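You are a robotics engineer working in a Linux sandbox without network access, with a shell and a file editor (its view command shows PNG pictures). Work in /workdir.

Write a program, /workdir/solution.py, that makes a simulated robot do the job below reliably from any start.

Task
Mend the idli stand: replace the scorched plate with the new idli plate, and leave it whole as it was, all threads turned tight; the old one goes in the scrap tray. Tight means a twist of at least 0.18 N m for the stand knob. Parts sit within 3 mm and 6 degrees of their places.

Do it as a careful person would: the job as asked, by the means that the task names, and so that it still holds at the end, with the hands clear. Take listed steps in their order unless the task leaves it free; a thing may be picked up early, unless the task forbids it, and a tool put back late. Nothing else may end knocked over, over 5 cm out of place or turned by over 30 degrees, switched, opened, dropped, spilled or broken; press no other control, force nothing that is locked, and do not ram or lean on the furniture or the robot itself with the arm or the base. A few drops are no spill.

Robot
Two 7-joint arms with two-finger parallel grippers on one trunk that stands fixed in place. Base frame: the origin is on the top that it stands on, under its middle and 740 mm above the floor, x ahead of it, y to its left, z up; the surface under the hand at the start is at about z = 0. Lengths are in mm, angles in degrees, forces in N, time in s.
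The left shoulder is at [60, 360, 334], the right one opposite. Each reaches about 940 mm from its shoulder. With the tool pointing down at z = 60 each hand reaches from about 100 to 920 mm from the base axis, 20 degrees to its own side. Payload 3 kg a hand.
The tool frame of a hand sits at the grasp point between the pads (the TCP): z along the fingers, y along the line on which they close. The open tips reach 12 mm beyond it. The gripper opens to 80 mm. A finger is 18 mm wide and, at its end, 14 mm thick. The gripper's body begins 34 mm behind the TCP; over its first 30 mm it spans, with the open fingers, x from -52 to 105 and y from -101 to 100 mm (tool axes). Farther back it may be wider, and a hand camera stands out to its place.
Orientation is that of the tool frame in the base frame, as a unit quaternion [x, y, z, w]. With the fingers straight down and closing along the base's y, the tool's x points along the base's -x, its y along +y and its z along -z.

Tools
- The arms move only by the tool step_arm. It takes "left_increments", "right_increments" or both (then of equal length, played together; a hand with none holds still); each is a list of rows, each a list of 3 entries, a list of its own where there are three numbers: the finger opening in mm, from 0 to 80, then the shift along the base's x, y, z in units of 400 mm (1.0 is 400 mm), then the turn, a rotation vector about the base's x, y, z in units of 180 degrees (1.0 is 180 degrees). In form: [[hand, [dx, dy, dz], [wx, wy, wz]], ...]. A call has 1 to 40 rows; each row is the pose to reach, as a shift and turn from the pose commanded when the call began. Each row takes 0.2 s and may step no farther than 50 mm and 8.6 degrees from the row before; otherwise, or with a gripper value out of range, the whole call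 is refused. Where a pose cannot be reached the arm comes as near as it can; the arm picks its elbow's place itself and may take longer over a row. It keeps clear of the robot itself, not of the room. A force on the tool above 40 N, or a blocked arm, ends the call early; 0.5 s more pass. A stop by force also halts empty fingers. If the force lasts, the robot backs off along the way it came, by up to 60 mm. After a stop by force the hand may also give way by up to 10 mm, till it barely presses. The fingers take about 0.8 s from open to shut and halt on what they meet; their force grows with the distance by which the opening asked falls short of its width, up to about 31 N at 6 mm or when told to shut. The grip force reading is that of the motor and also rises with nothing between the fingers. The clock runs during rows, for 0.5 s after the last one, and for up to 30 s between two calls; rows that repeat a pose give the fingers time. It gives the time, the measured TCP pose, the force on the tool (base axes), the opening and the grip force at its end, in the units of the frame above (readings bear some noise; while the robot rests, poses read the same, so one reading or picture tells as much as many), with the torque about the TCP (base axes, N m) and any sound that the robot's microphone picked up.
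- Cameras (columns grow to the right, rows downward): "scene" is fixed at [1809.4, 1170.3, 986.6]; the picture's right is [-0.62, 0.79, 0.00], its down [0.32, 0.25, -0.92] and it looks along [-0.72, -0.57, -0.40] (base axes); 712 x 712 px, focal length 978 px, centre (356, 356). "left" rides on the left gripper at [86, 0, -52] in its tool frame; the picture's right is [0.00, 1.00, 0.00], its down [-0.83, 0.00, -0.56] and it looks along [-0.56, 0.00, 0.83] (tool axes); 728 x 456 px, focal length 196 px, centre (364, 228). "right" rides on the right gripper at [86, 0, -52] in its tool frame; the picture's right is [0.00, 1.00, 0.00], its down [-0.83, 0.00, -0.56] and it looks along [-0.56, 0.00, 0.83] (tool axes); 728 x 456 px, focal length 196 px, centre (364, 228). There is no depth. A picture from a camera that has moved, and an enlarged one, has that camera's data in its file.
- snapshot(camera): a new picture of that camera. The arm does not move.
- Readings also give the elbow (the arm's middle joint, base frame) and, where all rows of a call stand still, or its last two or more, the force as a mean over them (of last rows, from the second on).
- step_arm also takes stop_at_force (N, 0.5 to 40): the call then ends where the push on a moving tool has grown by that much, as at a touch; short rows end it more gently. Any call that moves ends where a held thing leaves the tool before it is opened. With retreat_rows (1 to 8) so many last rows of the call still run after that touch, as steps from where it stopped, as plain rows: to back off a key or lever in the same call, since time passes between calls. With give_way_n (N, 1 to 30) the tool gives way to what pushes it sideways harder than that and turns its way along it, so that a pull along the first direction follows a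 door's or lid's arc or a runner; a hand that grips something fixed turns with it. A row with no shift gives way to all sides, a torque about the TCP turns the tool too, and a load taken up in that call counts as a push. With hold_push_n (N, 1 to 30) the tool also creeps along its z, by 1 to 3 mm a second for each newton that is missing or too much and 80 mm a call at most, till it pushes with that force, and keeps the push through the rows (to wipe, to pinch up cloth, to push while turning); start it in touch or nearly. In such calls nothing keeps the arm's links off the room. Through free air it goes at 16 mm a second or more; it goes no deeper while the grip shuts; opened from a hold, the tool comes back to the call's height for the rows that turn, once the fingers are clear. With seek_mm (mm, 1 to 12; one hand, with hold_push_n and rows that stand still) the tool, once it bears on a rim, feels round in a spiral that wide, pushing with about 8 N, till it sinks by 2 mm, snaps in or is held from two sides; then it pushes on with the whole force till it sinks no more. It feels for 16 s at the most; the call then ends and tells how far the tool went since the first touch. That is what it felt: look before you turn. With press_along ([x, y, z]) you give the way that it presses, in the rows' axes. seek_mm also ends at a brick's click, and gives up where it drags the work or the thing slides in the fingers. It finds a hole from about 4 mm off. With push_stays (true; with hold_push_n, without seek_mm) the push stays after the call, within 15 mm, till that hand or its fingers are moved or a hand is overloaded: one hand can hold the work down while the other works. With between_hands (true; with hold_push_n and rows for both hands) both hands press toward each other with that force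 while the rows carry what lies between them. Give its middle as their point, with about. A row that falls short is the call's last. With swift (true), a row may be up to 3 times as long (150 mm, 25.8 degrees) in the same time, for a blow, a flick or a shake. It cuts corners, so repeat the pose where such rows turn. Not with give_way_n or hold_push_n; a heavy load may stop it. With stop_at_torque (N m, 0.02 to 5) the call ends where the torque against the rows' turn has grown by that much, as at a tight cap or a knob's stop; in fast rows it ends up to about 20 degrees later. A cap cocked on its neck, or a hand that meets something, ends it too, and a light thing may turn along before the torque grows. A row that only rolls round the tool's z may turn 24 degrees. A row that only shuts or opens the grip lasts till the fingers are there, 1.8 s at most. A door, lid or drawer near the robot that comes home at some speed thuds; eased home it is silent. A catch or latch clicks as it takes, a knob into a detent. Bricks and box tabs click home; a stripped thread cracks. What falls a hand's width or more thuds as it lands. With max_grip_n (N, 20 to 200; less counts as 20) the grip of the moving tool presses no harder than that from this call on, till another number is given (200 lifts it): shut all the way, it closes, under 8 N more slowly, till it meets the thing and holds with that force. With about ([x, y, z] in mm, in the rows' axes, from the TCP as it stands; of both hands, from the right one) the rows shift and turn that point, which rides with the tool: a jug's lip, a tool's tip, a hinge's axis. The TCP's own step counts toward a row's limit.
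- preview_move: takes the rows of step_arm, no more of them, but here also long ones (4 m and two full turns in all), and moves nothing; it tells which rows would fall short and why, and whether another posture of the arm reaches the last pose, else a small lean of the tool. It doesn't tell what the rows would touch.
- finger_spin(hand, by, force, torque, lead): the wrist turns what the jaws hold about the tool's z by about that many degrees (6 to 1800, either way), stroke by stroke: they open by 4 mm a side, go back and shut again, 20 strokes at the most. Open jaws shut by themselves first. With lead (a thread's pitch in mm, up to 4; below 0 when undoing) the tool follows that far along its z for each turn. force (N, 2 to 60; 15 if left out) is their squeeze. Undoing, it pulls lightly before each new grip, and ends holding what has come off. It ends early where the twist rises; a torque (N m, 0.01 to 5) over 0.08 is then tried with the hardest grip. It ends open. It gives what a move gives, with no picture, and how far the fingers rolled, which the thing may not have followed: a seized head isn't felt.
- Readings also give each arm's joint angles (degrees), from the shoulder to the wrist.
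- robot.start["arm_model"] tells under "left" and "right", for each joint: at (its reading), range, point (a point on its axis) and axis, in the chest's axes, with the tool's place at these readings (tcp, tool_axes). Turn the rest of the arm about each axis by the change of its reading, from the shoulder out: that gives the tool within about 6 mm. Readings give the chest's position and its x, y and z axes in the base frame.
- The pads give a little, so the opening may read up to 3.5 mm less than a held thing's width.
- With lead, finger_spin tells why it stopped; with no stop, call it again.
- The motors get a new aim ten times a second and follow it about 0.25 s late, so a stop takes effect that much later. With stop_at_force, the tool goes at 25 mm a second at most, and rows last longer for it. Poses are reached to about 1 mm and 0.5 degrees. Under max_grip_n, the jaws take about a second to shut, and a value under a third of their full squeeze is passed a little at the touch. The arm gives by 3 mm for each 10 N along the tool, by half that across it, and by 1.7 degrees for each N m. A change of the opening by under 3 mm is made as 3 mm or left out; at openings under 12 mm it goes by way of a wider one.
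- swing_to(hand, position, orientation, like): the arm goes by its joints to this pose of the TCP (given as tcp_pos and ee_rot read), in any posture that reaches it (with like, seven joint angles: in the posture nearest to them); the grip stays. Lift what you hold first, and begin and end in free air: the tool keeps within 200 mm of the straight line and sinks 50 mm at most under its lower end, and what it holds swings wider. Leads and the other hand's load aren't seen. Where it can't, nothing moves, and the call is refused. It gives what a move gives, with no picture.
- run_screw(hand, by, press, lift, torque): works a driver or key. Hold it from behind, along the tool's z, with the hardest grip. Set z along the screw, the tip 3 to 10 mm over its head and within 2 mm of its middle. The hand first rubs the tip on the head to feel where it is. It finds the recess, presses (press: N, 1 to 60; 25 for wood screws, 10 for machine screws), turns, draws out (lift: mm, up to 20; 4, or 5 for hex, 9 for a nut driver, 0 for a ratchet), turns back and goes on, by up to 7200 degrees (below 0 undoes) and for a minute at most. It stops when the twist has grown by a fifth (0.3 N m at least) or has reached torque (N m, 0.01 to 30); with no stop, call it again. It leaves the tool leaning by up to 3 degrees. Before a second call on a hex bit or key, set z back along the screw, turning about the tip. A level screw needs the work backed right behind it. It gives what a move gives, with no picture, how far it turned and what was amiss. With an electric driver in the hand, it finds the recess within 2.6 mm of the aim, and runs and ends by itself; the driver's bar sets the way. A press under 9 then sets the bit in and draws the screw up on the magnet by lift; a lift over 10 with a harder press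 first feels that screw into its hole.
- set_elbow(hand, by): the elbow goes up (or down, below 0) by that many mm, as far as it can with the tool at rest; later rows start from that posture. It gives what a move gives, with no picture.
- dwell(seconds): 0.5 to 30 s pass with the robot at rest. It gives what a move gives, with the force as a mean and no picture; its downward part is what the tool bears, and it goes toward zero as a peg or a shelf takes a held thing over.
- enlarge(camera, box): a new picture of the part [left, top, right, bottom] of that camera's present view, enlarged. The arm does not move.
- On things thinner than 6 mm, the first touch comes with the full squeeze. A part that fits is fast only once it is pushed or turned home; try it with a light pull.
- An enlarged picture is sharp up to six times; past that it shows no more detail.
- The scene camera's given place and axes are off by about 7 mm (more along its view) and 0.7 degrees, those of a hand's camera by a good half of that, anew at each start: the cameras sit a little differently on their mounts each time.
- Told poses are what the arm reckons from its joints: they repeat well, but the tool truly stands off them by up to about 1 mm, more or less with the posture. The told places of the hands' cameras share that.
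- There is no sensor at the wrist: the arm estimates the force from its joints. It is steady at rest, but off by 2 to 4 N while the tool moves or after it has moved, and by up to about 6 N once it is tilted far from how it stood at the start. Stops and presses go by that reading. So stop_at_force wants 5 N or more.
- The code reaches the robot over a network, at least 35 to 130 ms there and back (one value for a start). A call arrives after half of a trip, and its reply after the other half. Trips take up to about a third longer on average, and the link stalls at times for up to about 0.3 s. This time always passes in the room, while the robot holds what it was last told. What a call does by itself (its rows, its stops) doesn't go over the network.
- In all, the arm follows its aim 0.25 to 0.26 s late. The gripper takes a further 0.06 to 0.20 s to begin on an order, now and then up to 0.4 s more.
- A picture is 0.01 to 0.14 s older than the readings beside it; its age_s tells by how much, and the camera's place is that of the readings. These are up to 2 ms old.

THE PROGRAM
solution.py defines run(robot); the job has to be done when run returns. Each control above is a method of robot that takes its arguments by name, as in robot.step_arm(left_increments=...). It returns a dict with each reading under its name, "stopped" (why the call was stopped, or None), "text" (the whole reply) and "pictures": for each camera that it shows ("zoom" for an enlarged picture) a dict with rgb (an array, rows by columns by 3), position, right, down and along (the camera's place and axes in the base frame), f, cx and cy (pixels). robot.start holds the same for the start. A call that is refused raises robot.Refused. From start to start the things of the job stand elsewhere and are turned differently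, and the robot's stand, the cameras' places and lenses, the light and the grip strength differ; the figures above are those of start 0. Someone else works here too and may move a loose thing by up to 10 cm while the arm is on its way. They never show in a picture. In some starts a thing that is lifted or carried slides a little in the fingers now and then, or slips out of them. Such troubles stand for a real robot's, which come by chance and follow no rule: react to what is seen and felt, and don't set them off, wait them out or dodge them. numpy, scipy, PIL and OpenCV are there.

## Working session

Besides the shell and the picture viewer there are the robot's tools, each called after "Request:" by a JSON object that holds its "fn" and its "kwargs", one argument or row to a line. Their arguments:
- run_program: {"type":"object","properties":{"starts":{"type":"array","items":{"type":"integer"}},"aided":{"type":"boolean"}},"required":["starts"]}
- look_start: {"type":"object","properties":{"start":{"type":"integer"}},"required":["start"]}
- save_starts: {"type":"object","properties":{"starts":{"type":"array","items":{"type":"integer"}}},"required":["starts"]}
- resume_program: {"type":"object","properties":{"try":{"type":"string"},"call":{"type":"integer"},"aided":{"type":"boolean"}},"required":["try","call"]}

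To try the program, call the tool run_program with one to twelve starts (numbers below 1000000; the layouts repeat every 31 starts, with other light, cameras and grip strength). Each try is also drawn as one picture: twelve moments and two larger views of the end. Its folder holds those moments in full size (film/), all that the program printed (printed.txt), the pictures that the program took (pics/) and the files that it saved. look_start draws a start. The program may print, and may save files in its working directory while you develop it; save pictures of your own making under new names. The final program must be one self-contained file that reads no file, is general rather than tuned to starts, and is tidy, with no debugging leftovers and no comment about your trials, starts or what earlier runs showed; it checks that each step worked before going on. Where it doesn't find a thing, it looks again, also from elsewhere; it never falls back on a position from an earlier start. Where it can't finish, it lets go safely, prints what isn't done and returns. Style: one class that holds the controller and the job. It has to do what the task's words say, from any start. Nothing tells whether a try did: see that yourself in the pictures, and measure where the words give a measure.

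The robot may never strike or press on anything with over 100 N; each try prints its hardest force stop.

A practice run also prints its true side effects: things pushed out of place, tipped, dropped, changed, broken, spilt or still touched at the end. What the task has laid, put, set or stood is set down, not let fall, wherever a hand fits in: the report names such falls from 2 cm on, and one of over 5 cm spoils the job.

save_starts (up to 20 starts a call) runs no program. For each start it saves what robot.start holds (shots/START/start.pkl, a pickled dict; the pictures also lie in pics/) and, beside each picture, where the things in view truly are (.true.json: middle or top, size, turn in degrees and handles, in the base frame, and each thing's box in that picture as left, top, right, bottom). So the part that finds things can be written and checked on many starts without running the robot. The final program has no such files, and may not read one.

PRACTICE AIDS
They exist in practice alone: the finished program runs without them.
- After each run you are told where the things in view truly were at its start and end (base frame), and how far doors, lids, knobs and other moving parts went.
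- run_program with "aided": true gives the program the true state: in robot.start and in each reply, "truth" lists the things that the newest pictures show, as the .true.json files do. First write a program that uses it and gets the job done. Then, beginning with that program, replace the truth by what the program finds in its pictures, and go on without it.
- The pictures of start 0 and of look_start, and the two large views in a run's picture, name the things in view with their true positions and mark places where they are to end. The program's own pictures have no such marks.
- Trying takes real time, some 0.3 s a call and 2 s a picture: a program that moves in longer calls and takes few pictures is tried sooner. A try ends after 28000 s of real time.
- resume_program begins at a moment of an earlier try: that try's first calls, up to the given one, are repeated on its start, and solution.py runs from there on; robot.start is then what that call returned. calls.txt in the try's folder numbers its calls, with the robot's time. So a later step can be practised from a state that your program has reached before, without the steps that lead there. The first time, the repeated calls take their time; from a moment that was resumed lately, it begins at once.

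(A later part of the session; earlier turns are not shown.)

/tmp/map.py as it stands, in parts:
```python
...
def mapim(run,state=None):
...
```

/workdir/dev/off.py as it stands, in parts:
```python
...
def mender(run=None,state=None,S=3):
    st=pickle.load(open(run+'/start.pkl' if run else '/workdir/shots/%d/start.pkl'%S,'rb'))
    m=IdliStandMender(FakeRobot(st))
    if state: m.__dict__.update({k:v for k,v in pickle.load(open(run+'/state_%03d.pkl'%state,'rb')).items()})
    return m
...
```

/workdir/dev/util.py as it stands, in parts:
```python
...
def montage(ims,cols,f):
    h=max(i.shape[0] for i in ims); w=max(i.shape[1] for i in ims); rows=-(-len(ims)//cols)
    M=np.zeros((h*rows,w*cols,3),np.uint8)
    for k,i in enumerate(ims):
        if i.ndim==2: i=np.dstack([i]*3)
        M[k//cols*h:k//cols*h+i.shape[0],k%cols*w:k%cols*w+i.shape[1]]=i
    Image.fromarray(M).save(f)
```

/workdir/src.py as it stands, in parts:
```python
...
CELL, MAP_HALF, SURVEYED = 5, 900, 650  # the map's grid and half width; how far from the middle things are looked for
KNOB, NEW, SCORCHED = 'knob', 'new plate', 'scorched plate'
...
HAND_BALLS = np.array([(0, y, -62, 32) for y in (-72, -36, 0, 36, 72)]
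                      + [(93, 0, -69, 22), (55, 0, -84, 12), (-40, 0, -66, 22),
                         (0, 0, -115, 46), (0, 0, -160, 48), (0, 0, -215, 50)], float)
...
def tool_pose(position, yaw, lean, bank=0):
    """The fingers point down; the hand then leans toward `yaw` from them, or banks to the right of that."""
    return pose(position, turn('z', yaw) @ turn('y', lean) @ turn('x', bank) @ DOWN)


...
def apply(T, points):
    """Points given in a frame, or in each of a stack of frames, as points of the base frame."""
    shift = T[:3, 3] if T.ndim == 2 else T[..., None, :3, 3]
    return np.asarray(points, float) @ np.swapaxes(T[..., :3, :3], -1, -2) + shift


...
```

```bash
cd /workdir; grep -v -E 'twist|EXTRA' runs/054_start230/log.txt | grep -v 'see_stand . -> 4' | cut -c1-260 | head -120
```

```text
   0    0.0 > survey
  23   50.2 . > search_stand (view,view,view,view)
  45   81.6 . calibrate r right -> None [-1.24 -3.79  2.72] [-0.01  0.16  0.09] <321.4 104.3 108.2 y-60.6 t0.3>
  69  121.9 . calibrate l left -> None [ 1.72  0.61 -5.75] [-0.45  0.08 -0.14] <321.1 103.3 108.2 y-60.8 t0.7>
  69  121.9 . > search_plate (view,view,view,view)
  74  130.6 . search_tray l -> <298.8 -151.3 4.0 y-0.0 t0.0>
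  75  130.6 TRUTH stand foot [321, 104, 82] y-65 t0 | idli plate [345, 268, 21] y29 t180 | idli plate [321, 104, 69] y18 t0 | idli plate [322, 104, 99] y-31 t0 | idli plate [321, 104, 129] y29 t0 | stand knob [321, 104, 163] y-64 t0 | ched plate [322, 104, 39]
  75  130.6 > shift new plate
  75  130.6 . > flip new plate
  79  137.8 . . set_out l -> (<381.3 328.7 48.0 y-30.6 t136.0>,<451.5 434.5 48.0 y60.0 t136.0>) [ -1  -4   2 116 -20 106  62]
  84  145.4 . . see_lying l new plate 110 -> <345.2 267.1 38.7 y179.6 t177.6> q0.44
  87  149.8 . . see_lying l new plate 20 -> <345.4 268.0 42.1 y179.3 t179.6> q0.39
 103  176.4 . . close_on l new plate (0.70,14) -> None <325.1 234.3 133.4 y-31.1 t158.0> 1.8 34.2
 108  191.8 . . STOP step_arm left [425.3, 449.8, 100.9] F [2.9, -0.7, -0.5] M [0.05, 0.17, 0.18] w 1.8 stopped in row 10 (left hand): the force on the tool changed by as much as was asked; the commanded pose now l {}
 116  208.1 . . see_lying l new plate 50 -> <433.1 443.0 0.5 y-86.3 t0.7> q0.47
 117  208.1 TRUTH stand foot [307, 78, 82] y-60 t0 | idli plate [433, 443, 21] y4 t0 | idli plate [308, 78, 69] y24 t0 | idli plate [308, 78, 99] y-25 t0 | idli plate [307, 78, 129] y35 t0 | stand knob [307, 78, 163] y-58 t0 | ched plate [308, 78, 39] y-26 t0
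 117  208.1 > loosen
 126  229.0 . set_out r -> (<321.1 103.3 167.0 y75.0 t180.0>,<321.1 103.3 167.0 y75.0 t180.0>) [ 56   6   5 129  -1  45 -14]
 127  229.0 . see_stand r -> None <321.1 103.3 108.2 y-60.8 t0.7> False q0.00
 128  229.0 . ! loosen RuntimeError('the stand is not as it was left') at ['loosen', 'strokes', 'check_stand'] <320.7 102.8 219.9 y75.0 t179.8> 80.1
 128  229.0 > recover
 138  241.6 TRUTH stand foot [307, 78, 82] y-60 t0 | idli plate [433, 443, 21] y4 t0 | idli plate [308, 78, 69] y24 t0 | idli plate [308, 78, 99] y-25 t0 | idli plate [307, 78, 129] y35 t0 | stand knob [307, 78, 163] y-58 t0 | ched plate [308, 78, 39] y-26 t0
 138  241.6 > loosen
 142  247.6 . set_out r -> (<307.4 78.1 167.0 y75.0 t180.0>,<307.4 78.1 167.0 y75.0 t180.0>) [ 57   1   3 135   0  44 -14]
 247  410.1 TRUTH stand foot [309, 79, 82] y-54 t0 | idli plate [433, 443, 21] y4 t0 | idli plate [309, 78, 69] y30 t0 | idli plate [310, 78, 99] y-19 t0 | idli plate [309, 78, 129] y41 t0 | stand knob [309, 79, 169] y29 t0 | ched plate [310, 78, 39] y-21 t0
 247  410.1 > take_knob_off
 253  420.8 . set_out r -> (<309.1 78.6 167.0 y-150.0 t180.0>,<460.0 200.0 17.0 y-150.0 t180.0>) [  72   33  -22   92   13   59 -163]
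 266  435.2 . close_on r knob (23,36) -> None <309.7 79.0 173.5 y-150.2 t179.8> 28.5 34.1
 274  453.7 . STOP step_arm right [459.7, 200.3, 17.4] F [-1.2, -2.3, 0.6] M [0.24, -0.07, 0.08] w 28.5 stopped in row 7 (right hand): the force on the tool changed by as much as was asked; the commanded pose now l {}
 279  461.2 . see_lying r knob 40 -> <460.0 199.0 0.0 y-0.0 t0.0> q0.68
 280  461.2 TRUTH stand foot [309, 78, 82] y-54 t0 | idli plate [433, 443, 21] y4 t0 | idli plate [310, 78, 69] y30 t0 | idli plate [310, 78, 99] y-19 t0 | idli plate [309, 78, 129] y41 t0 | stand knob [460, 198, 13] y30 t0 | ched plate [310, 78, 39] y-21 t0
 280  461.2 > unstack
 286  473.7 . set_out r -> (<309.6 78.2 150.0 y120.0 t138.0>,<460.0 -340.0 39.0 y120.0 t138.0>) [ 16 -16  -2 158 -65  46 -55]
 300  492.4 . grip_top r -> None <308.7 80.1 146.2 y120.1 t137.9> 21.3 33.7
 304  498.8 . SLIP 3 0.0
 306  502.6 . ! unstack RuntimeError('the plate has slipped out') at ['unstack', 'fetch_from_stand', 'check_held'] <308.5 80.0 219.5 y120.1 t137.9> 0.0
 306  502.6 > recover
 316  512.1 TRUTH stand foot [309, 78, 82] y-54 t0 | idli plate [433, 443, 21] y4 t0 | idli plate [310, 78, 69] y30 t0 | idli plate [310, 78, 99] y-19 t0 | idli plate [309, 78, 129] y41 t0 | stand knob [460, 198, 13] y30 t0 | ched plate [310, 78, 39] y-21 t0
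 316  512.1 > unstack
 320  522.5 . set_out r -> (<309.6 78.5 150.0 y120.0 t138.0>,<460.0 -340.0 39.0 y120.0 t138.0>) [ 16 -16  -2 158 -65  46 -55]
 334  541.2 . grip_top r -> None <308.4 80.3 146.4 y119.7 t137.9> 21.3 34.3
 339  548.5 . see_held r -> <-24.1 -0.1 30.4 y171.4 t138.0> q0.75 <309.4 78.3 181.0 y-48.9 t0.0>
 342  556.9 . see_held r -> <-24.1 0.2 30.3 y171.4 t138.0> q0.77 <460.2 -339.4 181.5 y-48.5 t0.1>
 344  565.4 . STOP step_arm right [459.0, -337.8, 38.2] F [-2.5, -1.8, 2.1] M [0.32, -0.08, 0.3] w 21.3 stopped in row 7 (right hand): the force on the tool changed by as much as was asked; the commanded pose now l {}
 349  572.7 . see_lying r plate 4 25 -> <460.4 -339.7 0.4 y-49.2 t0.1> q0.92
 350  572.7 TRUTH stand foot [309, 78, 82] y-54 t0 | idli plate [433, 443, 21] y4 t0 | idli plate [310, 78, 69] y30 t0 | idli plate [310, 78, 99] y-19 t0 | idli plate [459, -340, 21] y41 t0 | stand knob [460, 198, 13] y30 t0 | ched plate [310, 78, 39] y-21 t0
 350  572.7 > unstack
 359  595.1 . set_out l -> (<309.7 78.4 120.0 y15.0 t138.0>,<260.0 510.0 39.0 y15.0 t138.0>) [  6 -18 -36 152 -17  86  -1]
 363  601.7 . see_stand l -> 3 <309.4 77.3 78.4 y10.9 t0.1> False q0.65
 373  614.6 . grip_top l -> None <311.2 78.2 116.9 y15.3 t138.2> 21.3 33.5
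 377  620.5 . SLIP 2 7.5
 379  623.9 . ! unstack RuntimeError('the plate has slipped out') at ['unstack', 'fetch_from_stand', 'check_held'] <311.6 78.2 185.1 y15.3 t137.7> 7.5
 379  623.9 > recover
 380  623.9 . STOP step_arm left [311.9, 77.9, 152.1] F [4.5, -1.0, -3.7] M [0.28, 0.22, -0.04] w 7.5 stopped in row 7 (left hand): the force on the tool changed by as much as was asked; the commanded pose now li {}
 381  626.5 . STOP step_arm left [311.8, 78.0, 152.2] F [4.7, -1.6, -3.3] M [0.35, 0.37, -0.14] w 7.5 stopped in row 2 (left hand): the force on the tool changed by as much as was asked; the commanded pose now li {}
 382  627.7 . STOP step_arm left [312.3, 78.3, 152.2] F [4.4, -0.8, -3.4] M [0.31, 0.11, 0.06] w 7.5 stopped in row 3 (left hand): the force on the tool changed by as much as was asked; the commanded pose now li {}
 391  639.3 . see_stand l -> 3 <310.3 77.6 78.1 y8.3 t0.6> False q0.51
 392  639.3 TRUTH stand foot [310, 78, 82] y-56 t0 | idli plate [433, 443, 21] y4 t0 | idli plate [311, 77, 69] y27 t0 | idli plate [310, 78, 99] y-22 t0 | idli plate [459, -340, 21] y41 t0 | stand knob [460, 198, 13] y30 t0 | ched plate [311, 77, 39] y-23 t0
 392  639.3 > unstack
 396  648.9 . set_out l -> (<310.1 77.5 120.0 y15.0 t138.0>,<260.0 510.0 39.0 y15.0 t138.0>) [  7 -19 -37 152 -17  86  -1]
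 400  655.5 . see_stand l -> 3 <309.8 77.4 78.3 y8.3 t0.2> False q0.69
 409  667.7 . grip_top l -> None <311.8 77.8 115.6 y14.9 t137.8> 21.0 34.2
 416  678.1 . see_held l -> <-23.4 0.1 29.8 y5.2 t137.9> q0.55 <309.4 77.6 181.5 y7.9 t0.1>
 419  687.3 . see_held l -> <-23.6 0.4 29.5 y5.2 t137.8> q0.54 <260.4 510.2 182.7 y7.9 t0.2>
 421  695.9 . STOP step_arm left [262.4, 510.3, 37.5] F [3.3, -0.7, -0.5] M [0.06, 0.38, 0.08] w 21.0 stopped in row 6 (left hand): the force on the tool changed by as much as was asked; the commanded pose now li {}
 426  703.3 . see_lying l plate 3 25 -> <260.7 509.7 0.5 y7.6 t0.1> q0.55
 427  703.3 TRUTH stand foot [310, 78, 82] y-56 t0 | idli plate [433, 443, 21] y4 t0 | idli plate [311, 77, 69] y27 t0 | idli plate [261, 510, 21] y-22 t0 | idli plate [459, -340, 21] y41 t0 | stand knob [460, 198, 13] y30 t0 | ched plate [311, 77, 39] y-23 t0
 427  703.3 > unstack
 433  715.0 . set_out l -> (<309.7 77.4 90.0 y-60.0 t138.0>,<550.0 580.0 39.0 y-60.0 t138.0>) [ -9  14  -4 120 -42  68 -48]
 437  722.6 . see_stand l -> 2 <310.1 77.0 48.6 y57.0 t0.2> False q0.52
 447  736.0 . grip_top l -> None <310.8 75.6 87.3 y-59.9 t138.3> 20.1 34.1
 456  749.9 . see_held l -> <-25.4 0.2 30.1 y-127.0 t138.3> q0.50 <309.9 76.5 180.1 y59.3 t0.1>
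 460  761.0 . see_held l -> <-24.9 -0.3 30.5 y-126.9 t138.3> q0.57 <549.6 579.4 180.5 y59.3 t0.3>
 462  769.5 . STOP step_arm left [551.0, 578.3, 39.0] F [1.4, 0.3, 0.8] M [-0.06, 0.21, 0.2] w 20.1 stopped in row 7 (left hand): the force on the tool changed by as much as was asked; the commanded pose now li {}
 467  776.8 . see_lying l plate 2 25 -> <550.3 579.2 0.6 y59.3 t0.3> q0.59
 468  776.8 TRUTH stand foot [310, 77, 82] y-56 t0 | idli plate [433, 443, 21] y4 t0 | idli plate [550, 579, 21] y29 t0 | idli plate [261, 510, 21] y-22 t0 | idli plate [459, -340, 21] y41 t0 | stand knob [460, 198, 13] y30 t0 | ched plate [311, 76, 39] y-23 t
 468  776.8 > unstack
 474  787.8 . set_out l -> (<310.1 77.1 60.0 y-60.0 t138.0>,<298.8 -151.3 43.0 y-60.0 t138.0>) [ 59  38   7  80   0 104   6]
 478  791.6 . see_stand l -> 1 <310.7 75.8 17.3 y6.8 t0.4> True q0.72
 488  805.4 . grip_top l -> None <312.1 73.8 67.0 y-59.8 t138.2> 20.1 34.5
 494  814.3 . SLIP 0 7.8
 496  817.5 . ! unstack RuntimeError('the plate has slipped out') at ['unstack', 'fetch_from_stand', 'check_held'] <312.2 73.1 158.3 y-59.9 t137.8> 7.8
 496  817.5 > recover
 497  817.5 . STOP step_arm left [311.6, 73.7, 128.2] F [1.1, -0.3, -3.6] M [0.0, 0.24, 0.26] w 7.8 stopped in row 6 (left hand): the force on the tool changed by as much as was asked; the commanded pose now li {}
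 498  819.9 . STOP step_arm left [311.8, 73.3, 128.2] F [0.5, 0.3, -5.1] M [0.1, 0.15, 0.3] w 7.8 stopped in row 3 (left hand): the force on the tool changed by as much as was asked; the commanded pose now li {}
 499  821.2 . STOP step_arm left [311.7, 73.6, 128.2] F [1.6, 0.9, -3.6] M [-0.03, 0.18, 0.29] w 7.8 stopped in row 4 (left hand): the force on the tool changed by as much as was asked; the commanded pose now li {}
 508  831.8 . see_stand l -> 1 <310.1 76.3 18.2 y15.0 t3.0> True q0.51
 509  831.8 TRUTH stand foot [310, 76, 82] y-57 t0 | idli plate [433, 443, 21] y4 t0 | idli plate [550, 579, 21] y29 t0 | idli plate [261, 510, 21] y-22 t0 | idli plate [459, -340, 21] y41 t0 | stand knob [460, 198, 13] y30 t0 | ched plate [311, 77, 39] y-15 t
 509  831.8 > unstack
 513  838.4 . set_out l -> (<310.8 76.2 60.0 y-60.0 t138.0>,<301.8 -153.6 43.0 y-60.0 t138.0>) [ 60  38   6  79   0 105   6]
 517  842.4 . see_stand l -> 1 <310.7 76.6 17.3 y15.0 t0.3> True q0.75
 522  851.1 . grip_top l -> None <311.5 75.1 66.9 y-60.2 t138.0> 20.1 34.2
 533  868.0 . see_held l -> <-31.3 0.1 37.8 y-70.3 t137.9> q0.63 <311.0 77.2 171.0 y15.0 t0.5>
 536  872.9 . see_held l -> <-31.6 0.0 38.1 y-70.4 t137.9> q0.61 <301.7 -153.5 170.7 y15.0 t0.2>
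 538  880.8 . STOP step_arm left [302.0, -155.4, 52.8] F [0.4, 0.7, 1.0] M [-0.1, 0.16, 0.27] w 20.1 stopped in row 7 (left hand): the force on the tool changed by as much as was asked; the commanded pose now li {}
 543  888.0 . see_lying l scorched plate 25 -> <301.3 -154.4 3.6 y15.3 t0.3> q0.64
 544  888.0 TRUTH stand foot [311, 77, 82] y-57 t0 | idli plate [433, 443, 21] y4 t0 | idli plate [550, 579, 21] y29 t0 | idli plate [261, 510, 21] y-22 t0 | idli plate [459, -340, 21] y41 t0 | stand knob [460, 198, 13] y30 t0 | ched plate [301, -154, 25] y-15
 544  888.0 > restack
 550  897.0 . set_out l -> (<433.5 442.7 42.5 y15.0 t138.0>,<310.7 76.7 63.0 y-2.1 t138.0>) [ 40   1  -2 135  23  81  24]
 551  897.0 . see_stand l -> 0 <310.9 76.0 0.0 y-0.0 t0.0> False q0.98
 554  902.3 . see_lying l new plate 110 -> <433.2 443.3 2.3 y-85.6 t1.4> q0.20
 557  906.4 . see_lying l new plate 20 -> <433.2 443.4 0.3 y-86.2 t0.0> q0.56
 565  916.3 . close_on l new plate (18,24) -> None <435.2 444.0 40.6 y15.2 t138.1> 21.3 34.2
 569  921.7 . see_held l -> <-25.8 0.4 32.0 y105.1 t138.0> q0.60 <433.3 444.1 179.3 y-86.2 t0.3>
 572  928.6 . see_held l -> <-25.3 -0.0 32.0 y105.2 t138.2> q0.60 <310.3 75.6 179.4 y-103.5 t0.3>
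 580  938.5 . thread l <313.4 75.9 58.7 y-2.0 t138.2> 134 -> None <313.6 76.2 183.5 y-2.1 t138.2> 21.3 33.8
 587  950.5 . see_stand l -> 1 <311.5 76.1 18.2 y16.6 t0.2> False q0.71
 588  950.5 TRUTH stand foot [311, 77, 82] y-57 t0 | idli plate [312, 77, 39] y-13 t0 | idli plate [550, 579, 21] y29 t0 | idli plate [261, 510, 21] y-22 t0 | idli plate [459, -340, 21] y41 t0 | stand knob [460, 198, 13] y30 t0 | ched plate [301, -154, 25] y-1
 588  950.5 > restack
 594  958.6 . set_out l -> (<550.4 579.4 42.6 y-75.0 t138.0>,<311.5 76.1 93.0 y-57.8 t138.0>) [ 32   7  19 128  -6  88  -3]
 595  958.6 . see_stand l -> 1 <311.5 76.5 18.0 y16.5 t0.3> False q0.69
 598  966.4 . see_lying l plate 2 110 -> <550.9 578.9 -0.2 y59.3 t0.8> q0.38
 601  970.6 . see_lying l plate 2 20 -> <550.6 579.6 -0.0 y59.3 t0.1> q0.58
 606  977.7 . close_on l plate 2 (18,24) -> None <551.7 577.5 38.4 y-75.0 t138.3> 21.6 34.0
 610  982.9 . see_held l -> <-23.9 -0.1 29.9 y-142.5 t138.1> q0.58 <551.0 579.7 181.2 y59.3 t0.2>
 614  994.1 . see_held l -> <-23.6 -0.2 30.5 y-142.5 t138.1> q0.51 <311.1 76.8 181.9 y76.1 t0.2>
 622 1004.5 . thread l <313.1 74.3 86.5 y-57.7 t138.1> 104 -> None <313.1 74.8 181.7 y-57.6 t138.3> 21.6 34.1
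 624 1008.8 . STOP step_arm left [313.6, 74.9, 86.5] F [0.7, -1.5, 1.4] M [0.19, 0.06, 0.35] w 21.6 stopped in row 6 (left hand): the force on the tool changed by as much as was asked; the commanded pose now li {}
 629 1015.1 . see_stand l -> 2 <312.0 76.5 48.3 y-43.3 t0.4> False q0.56
 630 1015.1 TRUTH stand foot [312, 77, 82] y-57 t0 | idli plate [312, 77, 39] y-13 t0 | idli plate [312, 77, 69] y47 t0 | idli plate [261, 510, 21] y-22 t0 | idli plate [459, -340, 21] y41 t0 | stand knob [460, 198, 13] y30 t0 | ched plate [301, -154, 25] y-15
```

View /workdir/runs/054_start255/film.png

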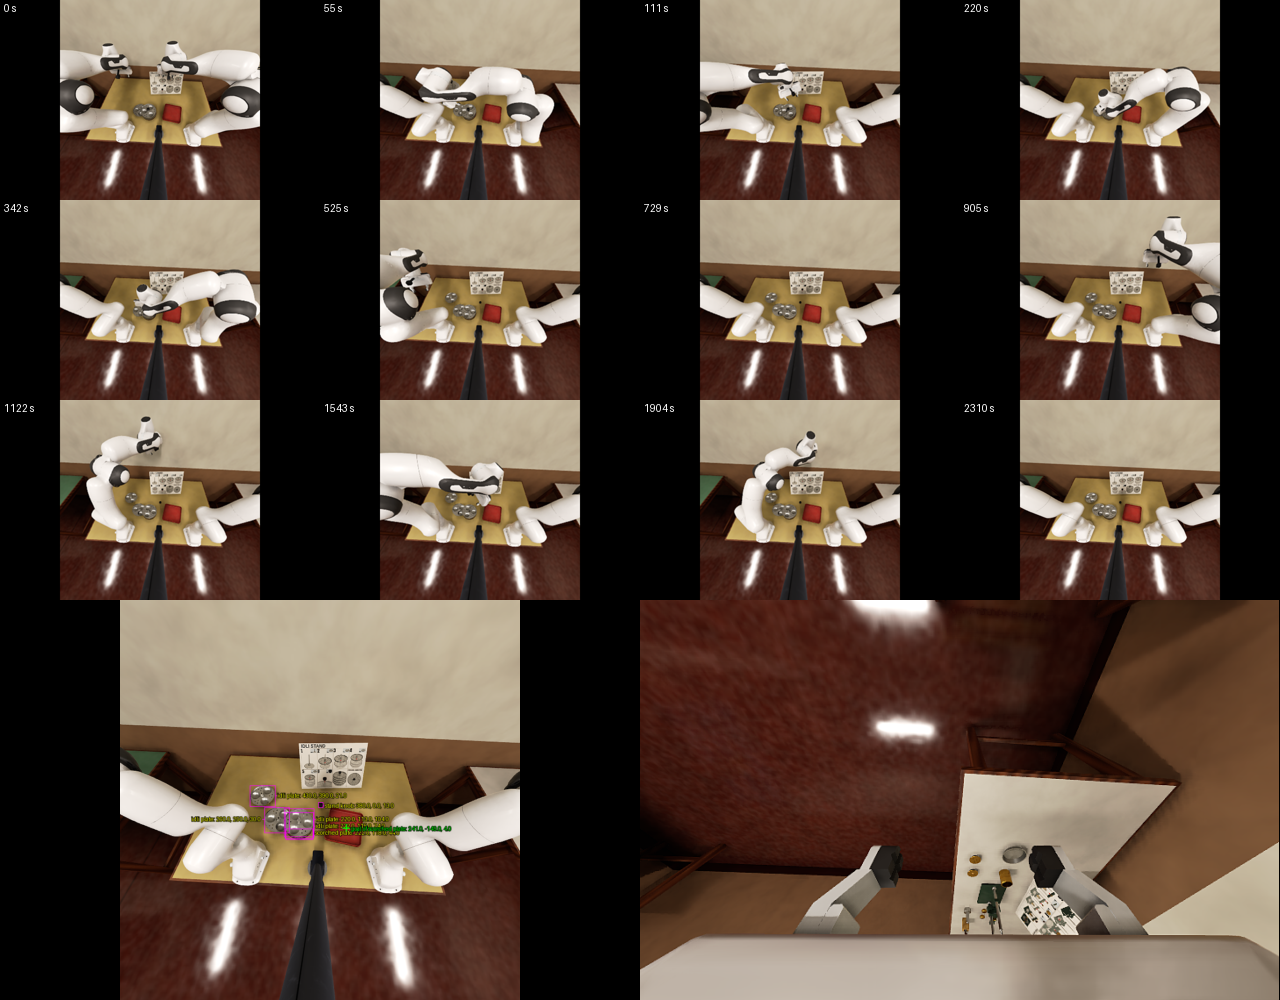

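```bash
cd /workdir; cat dev/map.py; cat dev/off.py; ls runs | tr '\n' ' ' | cut -c1-6000
```

```text
import sys; sys.path.insert(0,'/workdir/dev')
from off import *
import glob
def mapim(run,state=None):
    state=state or int(sorted(glob.glob(run+'/state_*'))[-1][-7:-4])
    m=mender(run,state)
    im=np.dstack([m.free*120+0,m.free*120,m.free*120]).astype(np.uint8); im[m.tall_distance==0]=(255,255,0)
    im=cv2.resize(im,None,fx=2,fy=2,interpolation=cv2.INTER_NEAREST)
    P=lambda p:tuple(int(v) for v in (np.array(p[:2])+MAP_HALF)/CELL*2)
    cv2.circle(im,P(m.stand[:2,3]),32,(0,255,0),1); cv2.circle(im,P(m.tray[:2,3]),42,(255,0,0),1)
    for n,T in m.lying.items(): cv2.circle(im,P(T[:2,3]),32 if n!=KNOB else 6,(0,200,255),1)
    for y in(360,-360): cv2.circle(im,P((60,y)),34,(255,0,255),1)
    return np.ascontiguousarray(im[:,280:].transpose(1,0,2)[::-1,::-1])
if __name__=='__main__':
    montage([mapim('/workdir/runs/'+r) for r in sys.argv[1:]],2,'/tmp/m1.png')
import sys,pickle,importlib; sys.path.insert(0,'/workdir'); sys.path.insert(0,'/workdir/dev')
from util import *
import src
from src import *
class FakeRobot:
    class Refused(Exception): pass
    def __init__(s,start): s.start=start
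def mender(run=None,state=None,S=3):
    st=pickle.load(open(run+'/start.pkl' if run else '/workdir/shots/%d/start.pkl'%S,'rb'))
    m=IdliStandMender(FakeRobot(st))
    if state: m.__dict__.update({k:v for k,v in pickle.load(open(run+'/state_%03d.pkl'%state,'rb')).items()})
    return m
def F(x):
    if x is None: return 'None'
    return '<%.1f %.1f %.1f y%.1f t%.1f>'%(*x[:3,3],yaw_of(x),tilt_of(x))
def rgb(view): return np.uint8(np.clip(np.exp(view['image'])-20+.5,0,255))
def draw(m,view,T,model=PLATE,im=None,col=(0,255,0)):
    im=rgb(view).copy() if im is None else im
    for p in m.project(view,apply(T,model[0])): cv2.circle(im,(int(round(p[0]*8)),int(round(p[1]*8))),8,col,-1,cv2.LINE_AA,3)
    return im
import glob,re,os
def pics(run):
    calls=[int(l.split()[0]) for l in open(run+'/calls.txt') if l.split()[-1] in('enlarge','snapshot')]
    files=sorted((f for f in glob.glob(run+'/pics/*.png') if not os.path.basename(f).startswith('000')),key=lambda f:int(os.path.basename(f).split('_')[0]))
    calls=calls[len(calls)-len(files):]
    return dict(zip(calls,files))
def at(run,n,hand):
    """mender in the last state before call n, and the view of call n (or the last before)"""
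    st=max(int(f.split('_')[-1][:-4]) for f in glob.glob(run+'/state_*') if int(f.split('_')[-1][:-4])<n)
    m=mender(run,st); P=pics(run); k=max(c for c in P if c<=n); m.hand=hand
    return m,m.as_view(hand,load(P[k]))
002_start1 005_start3 006_start3 007_start3 008_start3 009_start3 010_start0 010_start1 010_start10 010_start13 010_start15 010_start17 010_start2 010_start22 010_start28 010_start30 010_start4 010_start7 011_start3 012_start3 013_start30 014_start0 014_start10 014_start13 014_start3 015_start0 015_start1 015_start3 016_start0 016_start10 016_start3 017_start3 018_start3 019_start3 020_start3 021_start3 022_start3 023_start0 023_start10 023_start11 023_start2 023_start5 023_start6 023_start8 023_start9 024_start1 024_start15 024_start17 024_start18 024_start19 024_start2 024_start26 024_start28 024_start30 024_start4 024_start6 024_start7 025_start13 026_start13 027_start13 028_start13 029_start13 030_start30 031_start30 032_start30 033_start65 033_start66 033_start74 033_start75 033_start76 033_start78 033_start81 033_start82 033_start83 033_start84 033_start85 033_start90 034_start65 035_start18 036_start65 037_start105 037_start107 037_start109 037_start113 037_start116 037_start86 037_start87 037_start89 037_start90 037_start91 037_start96 037_start97 038_start97 039_start97 040_start97 041_start97 042_start97 043_start97 044_start102 044_start106 044_start112 044_start119 044_start121 044_start123 044_start128 044_start90 044_start94 044_start95 044_start97 044_start99 045_start100 045_start101 045_start103 045_start104 045_start108 045_start110 045_start111 045_start114 045_start115 045_start93 045_start95 045_start98 046_start108 046_start110 046_start124 046_start125 046_start126 046_start131 046_start137 046_start139 046_start141 046_start144 046_start152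 046_start154 047_start201 047_start202 047_start203 047_start204 047_start205 047_start206 047_start207 047_start208 047_start209 047_start210 047_start211 047_start212 048_start207 049_start213 049_start214 049_start215 049_start216 049_start217 049_start218 049_start219 049_start220 049_start221 049_start222 049_start223 049_start224 050_start203 050_start214 050_start224 051_start225 051_start226 051_start227 051_start228 051_start229 051_start230 051_start231 051_start232 051_start234 051_start245 051_start250 051_start255 052_start255 053_start255 054_start220 054_start230 054_start255 
```

```bash
cd /workdir; cat > /tmp/allmaps.py <<'E'
import sys; sys.path.insert(0,'/workdir/dev')
from off import *
from map import mapim
runs={}
for r in sorted(glob.glob('/workdir/runs/04[4-7]_*'))+sorted(glob.glob('/workdir/runs/037_*')):
    if len(glob.glob(r+'/state_*'))>3: runs.setdefault(int(r.split('start')[-1])%31,r)
print(sorted(runs))
ims=[]
for k in sorted(runs):
    r=runs[k]
    st=sorted(int(f[-7:-4]) for f in glob.glob(r+'/state_???.pkl'))
    try:
        m=mender(r,st[2]); im=mapim(r,st[2])
    except Exception as e: print(k,r,e); continue
    n,lab=cv2.connectedComponents(cv2.morphologyEx(m.free,cv2.MORPH_OPEN,np.ones((5,5))))
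    ticks=np.arange(-MAP_HALF,MAP_HALF+1,CELL)
    big=np.argmax(np.bincount(lab.ravel())[1:])+1
    ys,xs=np.nonzero(lab==big)
    print(k,r[-12:],'x',ticks[xs.min()],ticks[xs.max()],'y',ticks[ys.min()],ticks[ys.max()],'stand',m.stand[:2,3].round(),'new',m.lying.get(NEW,np.eye(4))[:2,3].round(),'tray',m.tray[:2,3].round())
    im=cv2.resize(im,None,fx=.45,fy=.45,interpolation=cv2.INTER_AREA); cv2.putText(im,str(k),(2,14),0,.5,(255,255,255),1); ims.append(im)
montage(ims,5,'/tmp/m1.png')
E
python /tmp/allmaps.py
```

```text
[0, 1, 2, 3, 4, 5, 6, 7, 8, 9, 10, 11, 12, 13, 14, 15, 16, 17, 18, 19, 20, 21, 22, 23, 24, 25, 26, 27, 28, 29, 30]
0 /045_start93 x -340 535 y -590 790 stand [ 369. -165.] new [ 221. -156.] tray [201. 129.]
1 /044_start94 x -500 805 y -735 745 stand [260. 188.] new [357. 203.] tray [ 242. -124.]
2 /044_start95 x -405 480 y -845 545 stand [ 322. -223.] new [ 260. -320.] tray [185.  73.]
3 /037_start96 x -185 805 y -730 900 stand [372. 234.] new [246. 367.] tray [270. -11.]
4 044_start128 x -180 800 y -900 735 stand [ 132. -186.] new [253.  -2.] tray [ 316. -427.]
5 /045_start98 x -530 795 y -730 845 stand [239. 136.] new [338. 285.] tray [ 278. -134.]
6 /044_start99 x -535 820 y -720 850 stand [159. 177.] new [264. 414.] tray [285. -74.]
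7 045_start100 x -510 805 y -685 760 stand [216. 121.] new [257. 241.] tray [ 238. -149.]
8 045_start101 x -520 840 y -715 790 stand [359. 179.] new [241. 323.] tray [ 307. -137.]
9 044_start102 x -500 800 y -720 830 stand [165. 147.] new [358. 358.] tray [ 255. -143.]
10 045_start103 x -525 835 y -710 755 stand [273.  25.] new [415. 285.] tray [ 267. -220.]
11 045_start104 x -470 810 y -750 860 stand [326. 163.] new [389. 332.] tray [180. -66.]
12 037_start105 x -525 820 y -735 795 stand [396.  88.] new [360. 317.] tray [ 384. -167.]
13 044_start106 x -525 835 y -730 740 stand [320. 103.] new [344. 465.] tray [ 299. -157.]
14 037_start107 x -510 795 y -725 795 stand [333. 177.] new [243. 323.] tray [326. -94.]
15 045_start108 x -490 790 y -745 735 stand [335. 160.] new [412. 224.] tray [ 188. -124.]
16 047_start202 x -515 795 y -720 745 stand [331.  86.] new [231. 220.] tray [ 358. -219.]
17 045_start110 x -540 810 y -745 845 stand [387. 275.] new [381. 404.] tray [ 328. -106.]
18 045_start111 x -350 540 y -795 600 stand [ 225. -210.] new [ 272. -362.] tray [300. 122.]
19 044_start112 x -155 825 y -700 835 stand [180. 147.] new [258. 402.] tray [ 221. -107.]
20 046_start144 x -520 845 y -715 845 stand [322. 147.] new [226. 248.] tray [ 298. -116.]
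21 045_start114 x -510 800 y -725 795 stand [359. 295.] new [293. 445.] tray [302.   7.]
22 045_start115 x -535 800 y -745 900 stand [393. 389.] new [259. 457.] tray [346.  -1.]
23 047_start209 x -545 840 y -725 900 stand [364. 200.] new [292. 336.] tray [372. -59.]
24 047_start210 x -495 795 y -735 835 stand [362. 210.] new [301. 395.] tray [211. -82.]
25 047_start211 x -510 795 y -695 850 stand [337. 160.] new [262. 356.] tray [226. -96.]
26 044_start119 x -495 795 y -680 835 stand [160. 165.] new [338. 289.] tray [ 298. -104.]
27 /037_start89 x -145 795 y -680 840 stand [234. 193.] new [315. 407.] tray [ 274. -113.]
28 044_start121 x -500 805 y -730 755 stand [310. 194.] new [263. 309.] tray [ 304. -192.]
29 /037_start91 x -325 755 y -720 850 stand [248. 243.] new [227. 408.] tray [261. -85.]
30 044_start123 x -420 810 y -645 750 stand [ 65. 170.] new [220. 277.] tray [ 267. -226.]
```

View /tmp/m1.png

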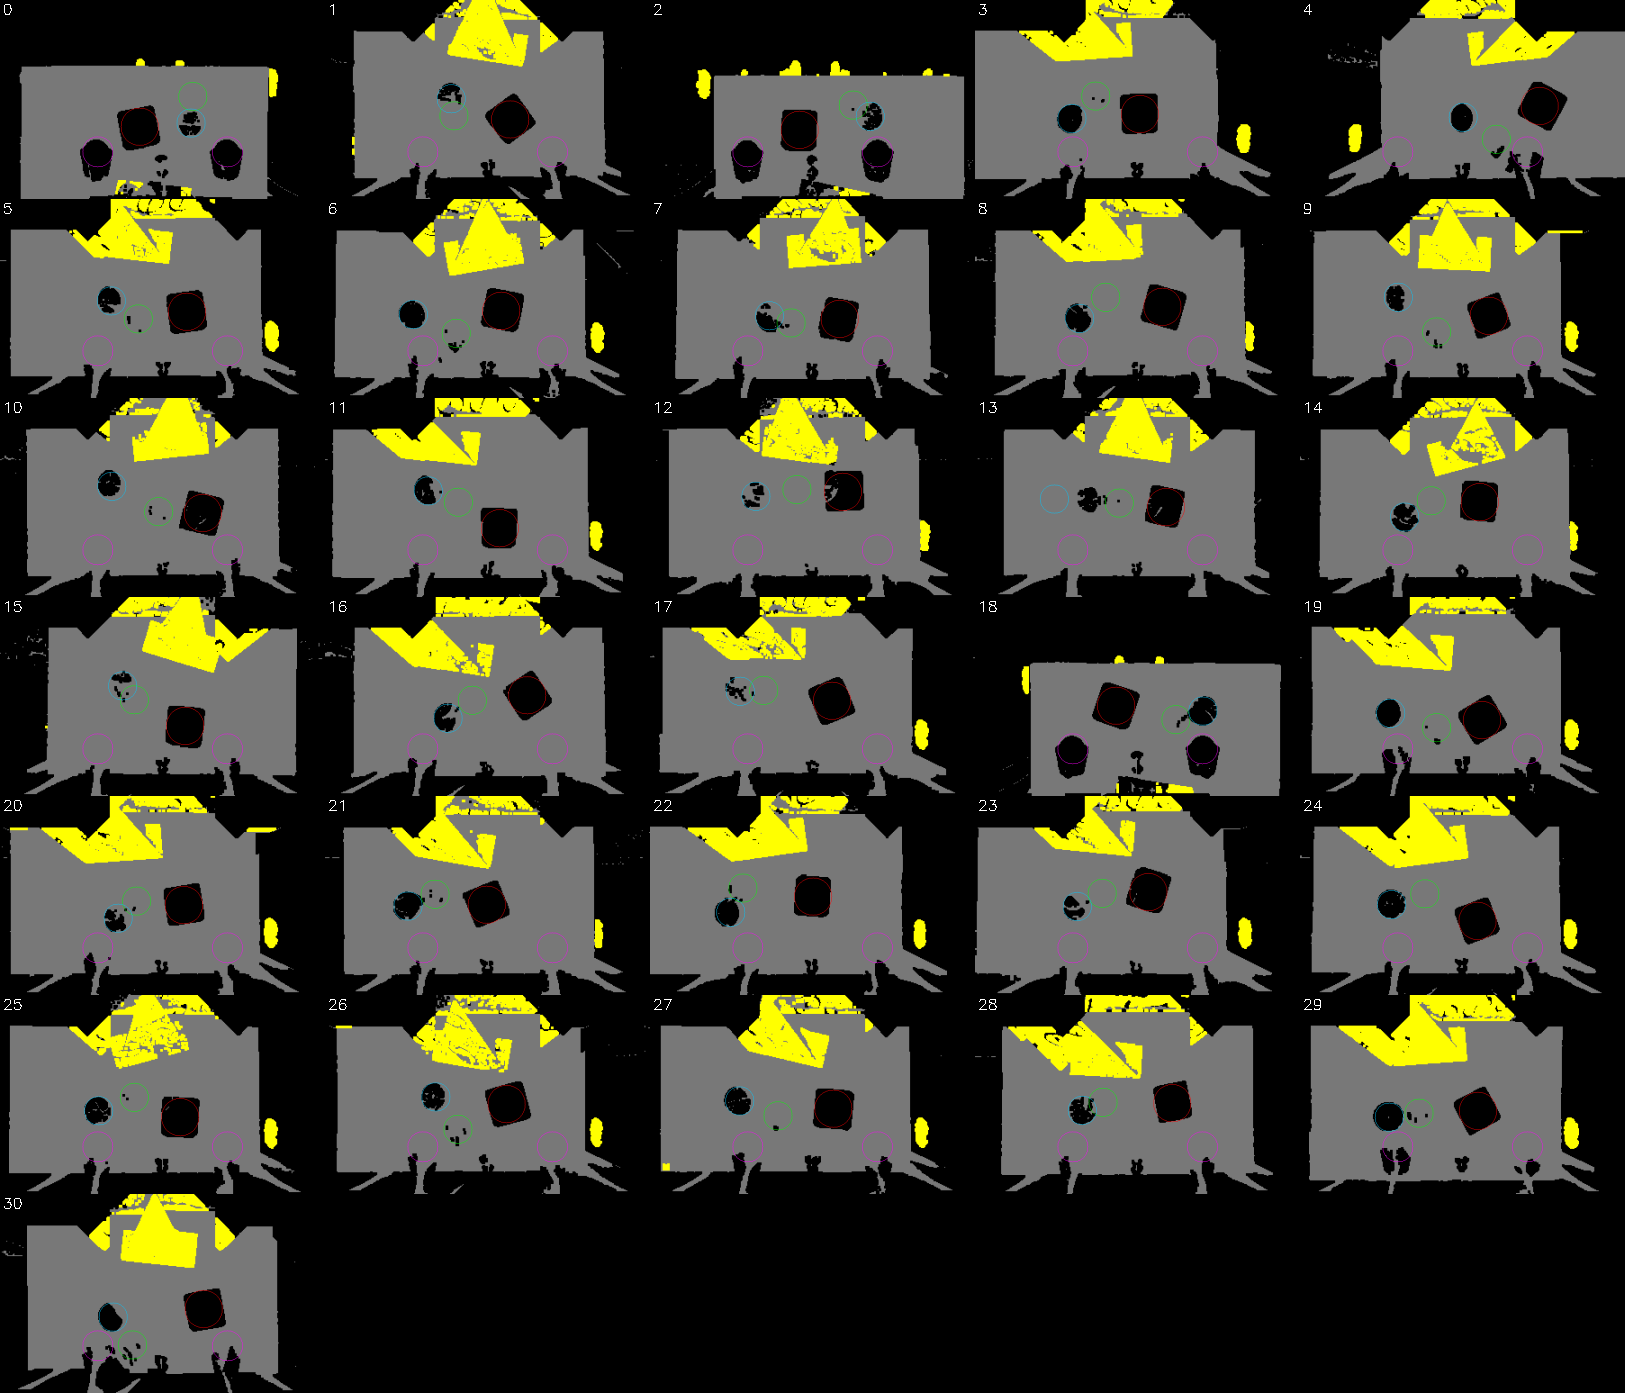

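```bash
cd /workdir; grep -l 'STOP swing_to' runs/*/log.txt | tr '\n' ' '; echo; grep -h 'STOP swing_to' runs/0[34]*/log.txt | cut -c1-200 | head -20; cat dev/p51.py | head -20; grep -n "opening" src.py
```

```text
runs/054_start255/log.txt 
s=open('/workdir/src.py').read()
def rep(a,b):
    global s
    assert s.count(a)==1,(s.count(a),a)
    s=s.replace(a,b)
rep('(19, 24), (23, 36)','(18, 24), (23, 36)')
rep('''        """Draw the top plate off the rod; return its pose in the tool frame."""
        self.grip_top(grip)
        self.missing = self.stack.pop()
        self.push(at_height(self.refuge, HOVER), 8, 12)
        self.call('dwell', seconds=0.5)
''','''        """Draw the top plate off the rod; return its pose in the tool frame.

        It goes up in stages: fingers that lose the plate shut on the rod, and would take the whole stand along.
        """
        self.grip_top(grip)
        self.missing = self.stack.pop()
        for z in np.linspace(self.refuge[2, 3], HOVER, LEVELS + 2 - len(self.stack))[1:]:
            self.push(at_height(self.refuge, z), 8, 12)
            self.call('dwell', seconds=0.5)
173:        self.opening = dict.fromkeys(SIDE, 80)
215:        return {hand + '_increments': [[self.opening[hand], ((T[:3, 3] - here[:3, 3]) / 400).tolist(),
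295:    def set_fingers(self, opening):
296:        self.opening[self.hand] = opening
1528:        if self.refuge is not None and self.opening[self.hand] == 0 and self.holds((0.7, 40)):
```

```bash
cd /workdir; grep -h 'set_out' runs/04[4-7]*/log.txt | python -c "
import sys,re,numpy as np
sys.path.insert(0,'/workdir')
from src import *
X=[]
for l in sys.stdin:
    for m in re.finditer(r'<([-\d.]+) ([-\d.]+) ([-\d.]+) y([-\d.]+) t([-\d.]+)>',l):
        x,y,z,yaw,t=map(float,m.groups())
        T=tool_pose((x,y,z),yaw,180-t)
        X.append((apply(T,HAND_BALLS[:,:3])[:,0]+HAND_BALLS[:,3]).max())
X=np.array(X); print(len(X),np.percentile(X,[50,90,99,100]))
"; head -30 runs/047_start201/calls.txt
```

```text
1234 [438.9        541.31485833 701.66055969 809.92655969]
1 0.1 s preview_move
2 1.3 s step_arm
3 5.7 s swing_to
4 9.2 s step_arm
5 9.3 s preview_move
6 10.2 s step_arm
7 11.9 s swing_to
8 12.0 s snapshot
9 15.1 s swing_to
10 18.6 s step_arm
11 22.2 s step_arm
12 25.2 s swing_to
13 25.3 s snapshot
14 28.4 s swing_to
15 31.9 s step_arm
16 35.5 s step_arm
17 37.0 s swing_to
18 37.0 s snapshot
19 38.7 s swing_to
20 42.3 s step_arm
21 45.8 s step_arm
22 47.5 s swing_to
23 47.5 s snapshot
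24 52.0 s swing_to
25 57.2 s swing_to
26 58.2 s dwell
27 58.3 s enlarge
28 63.5 s swing_to
29 64.5 s dwell
30 64.6 s enlarge
```

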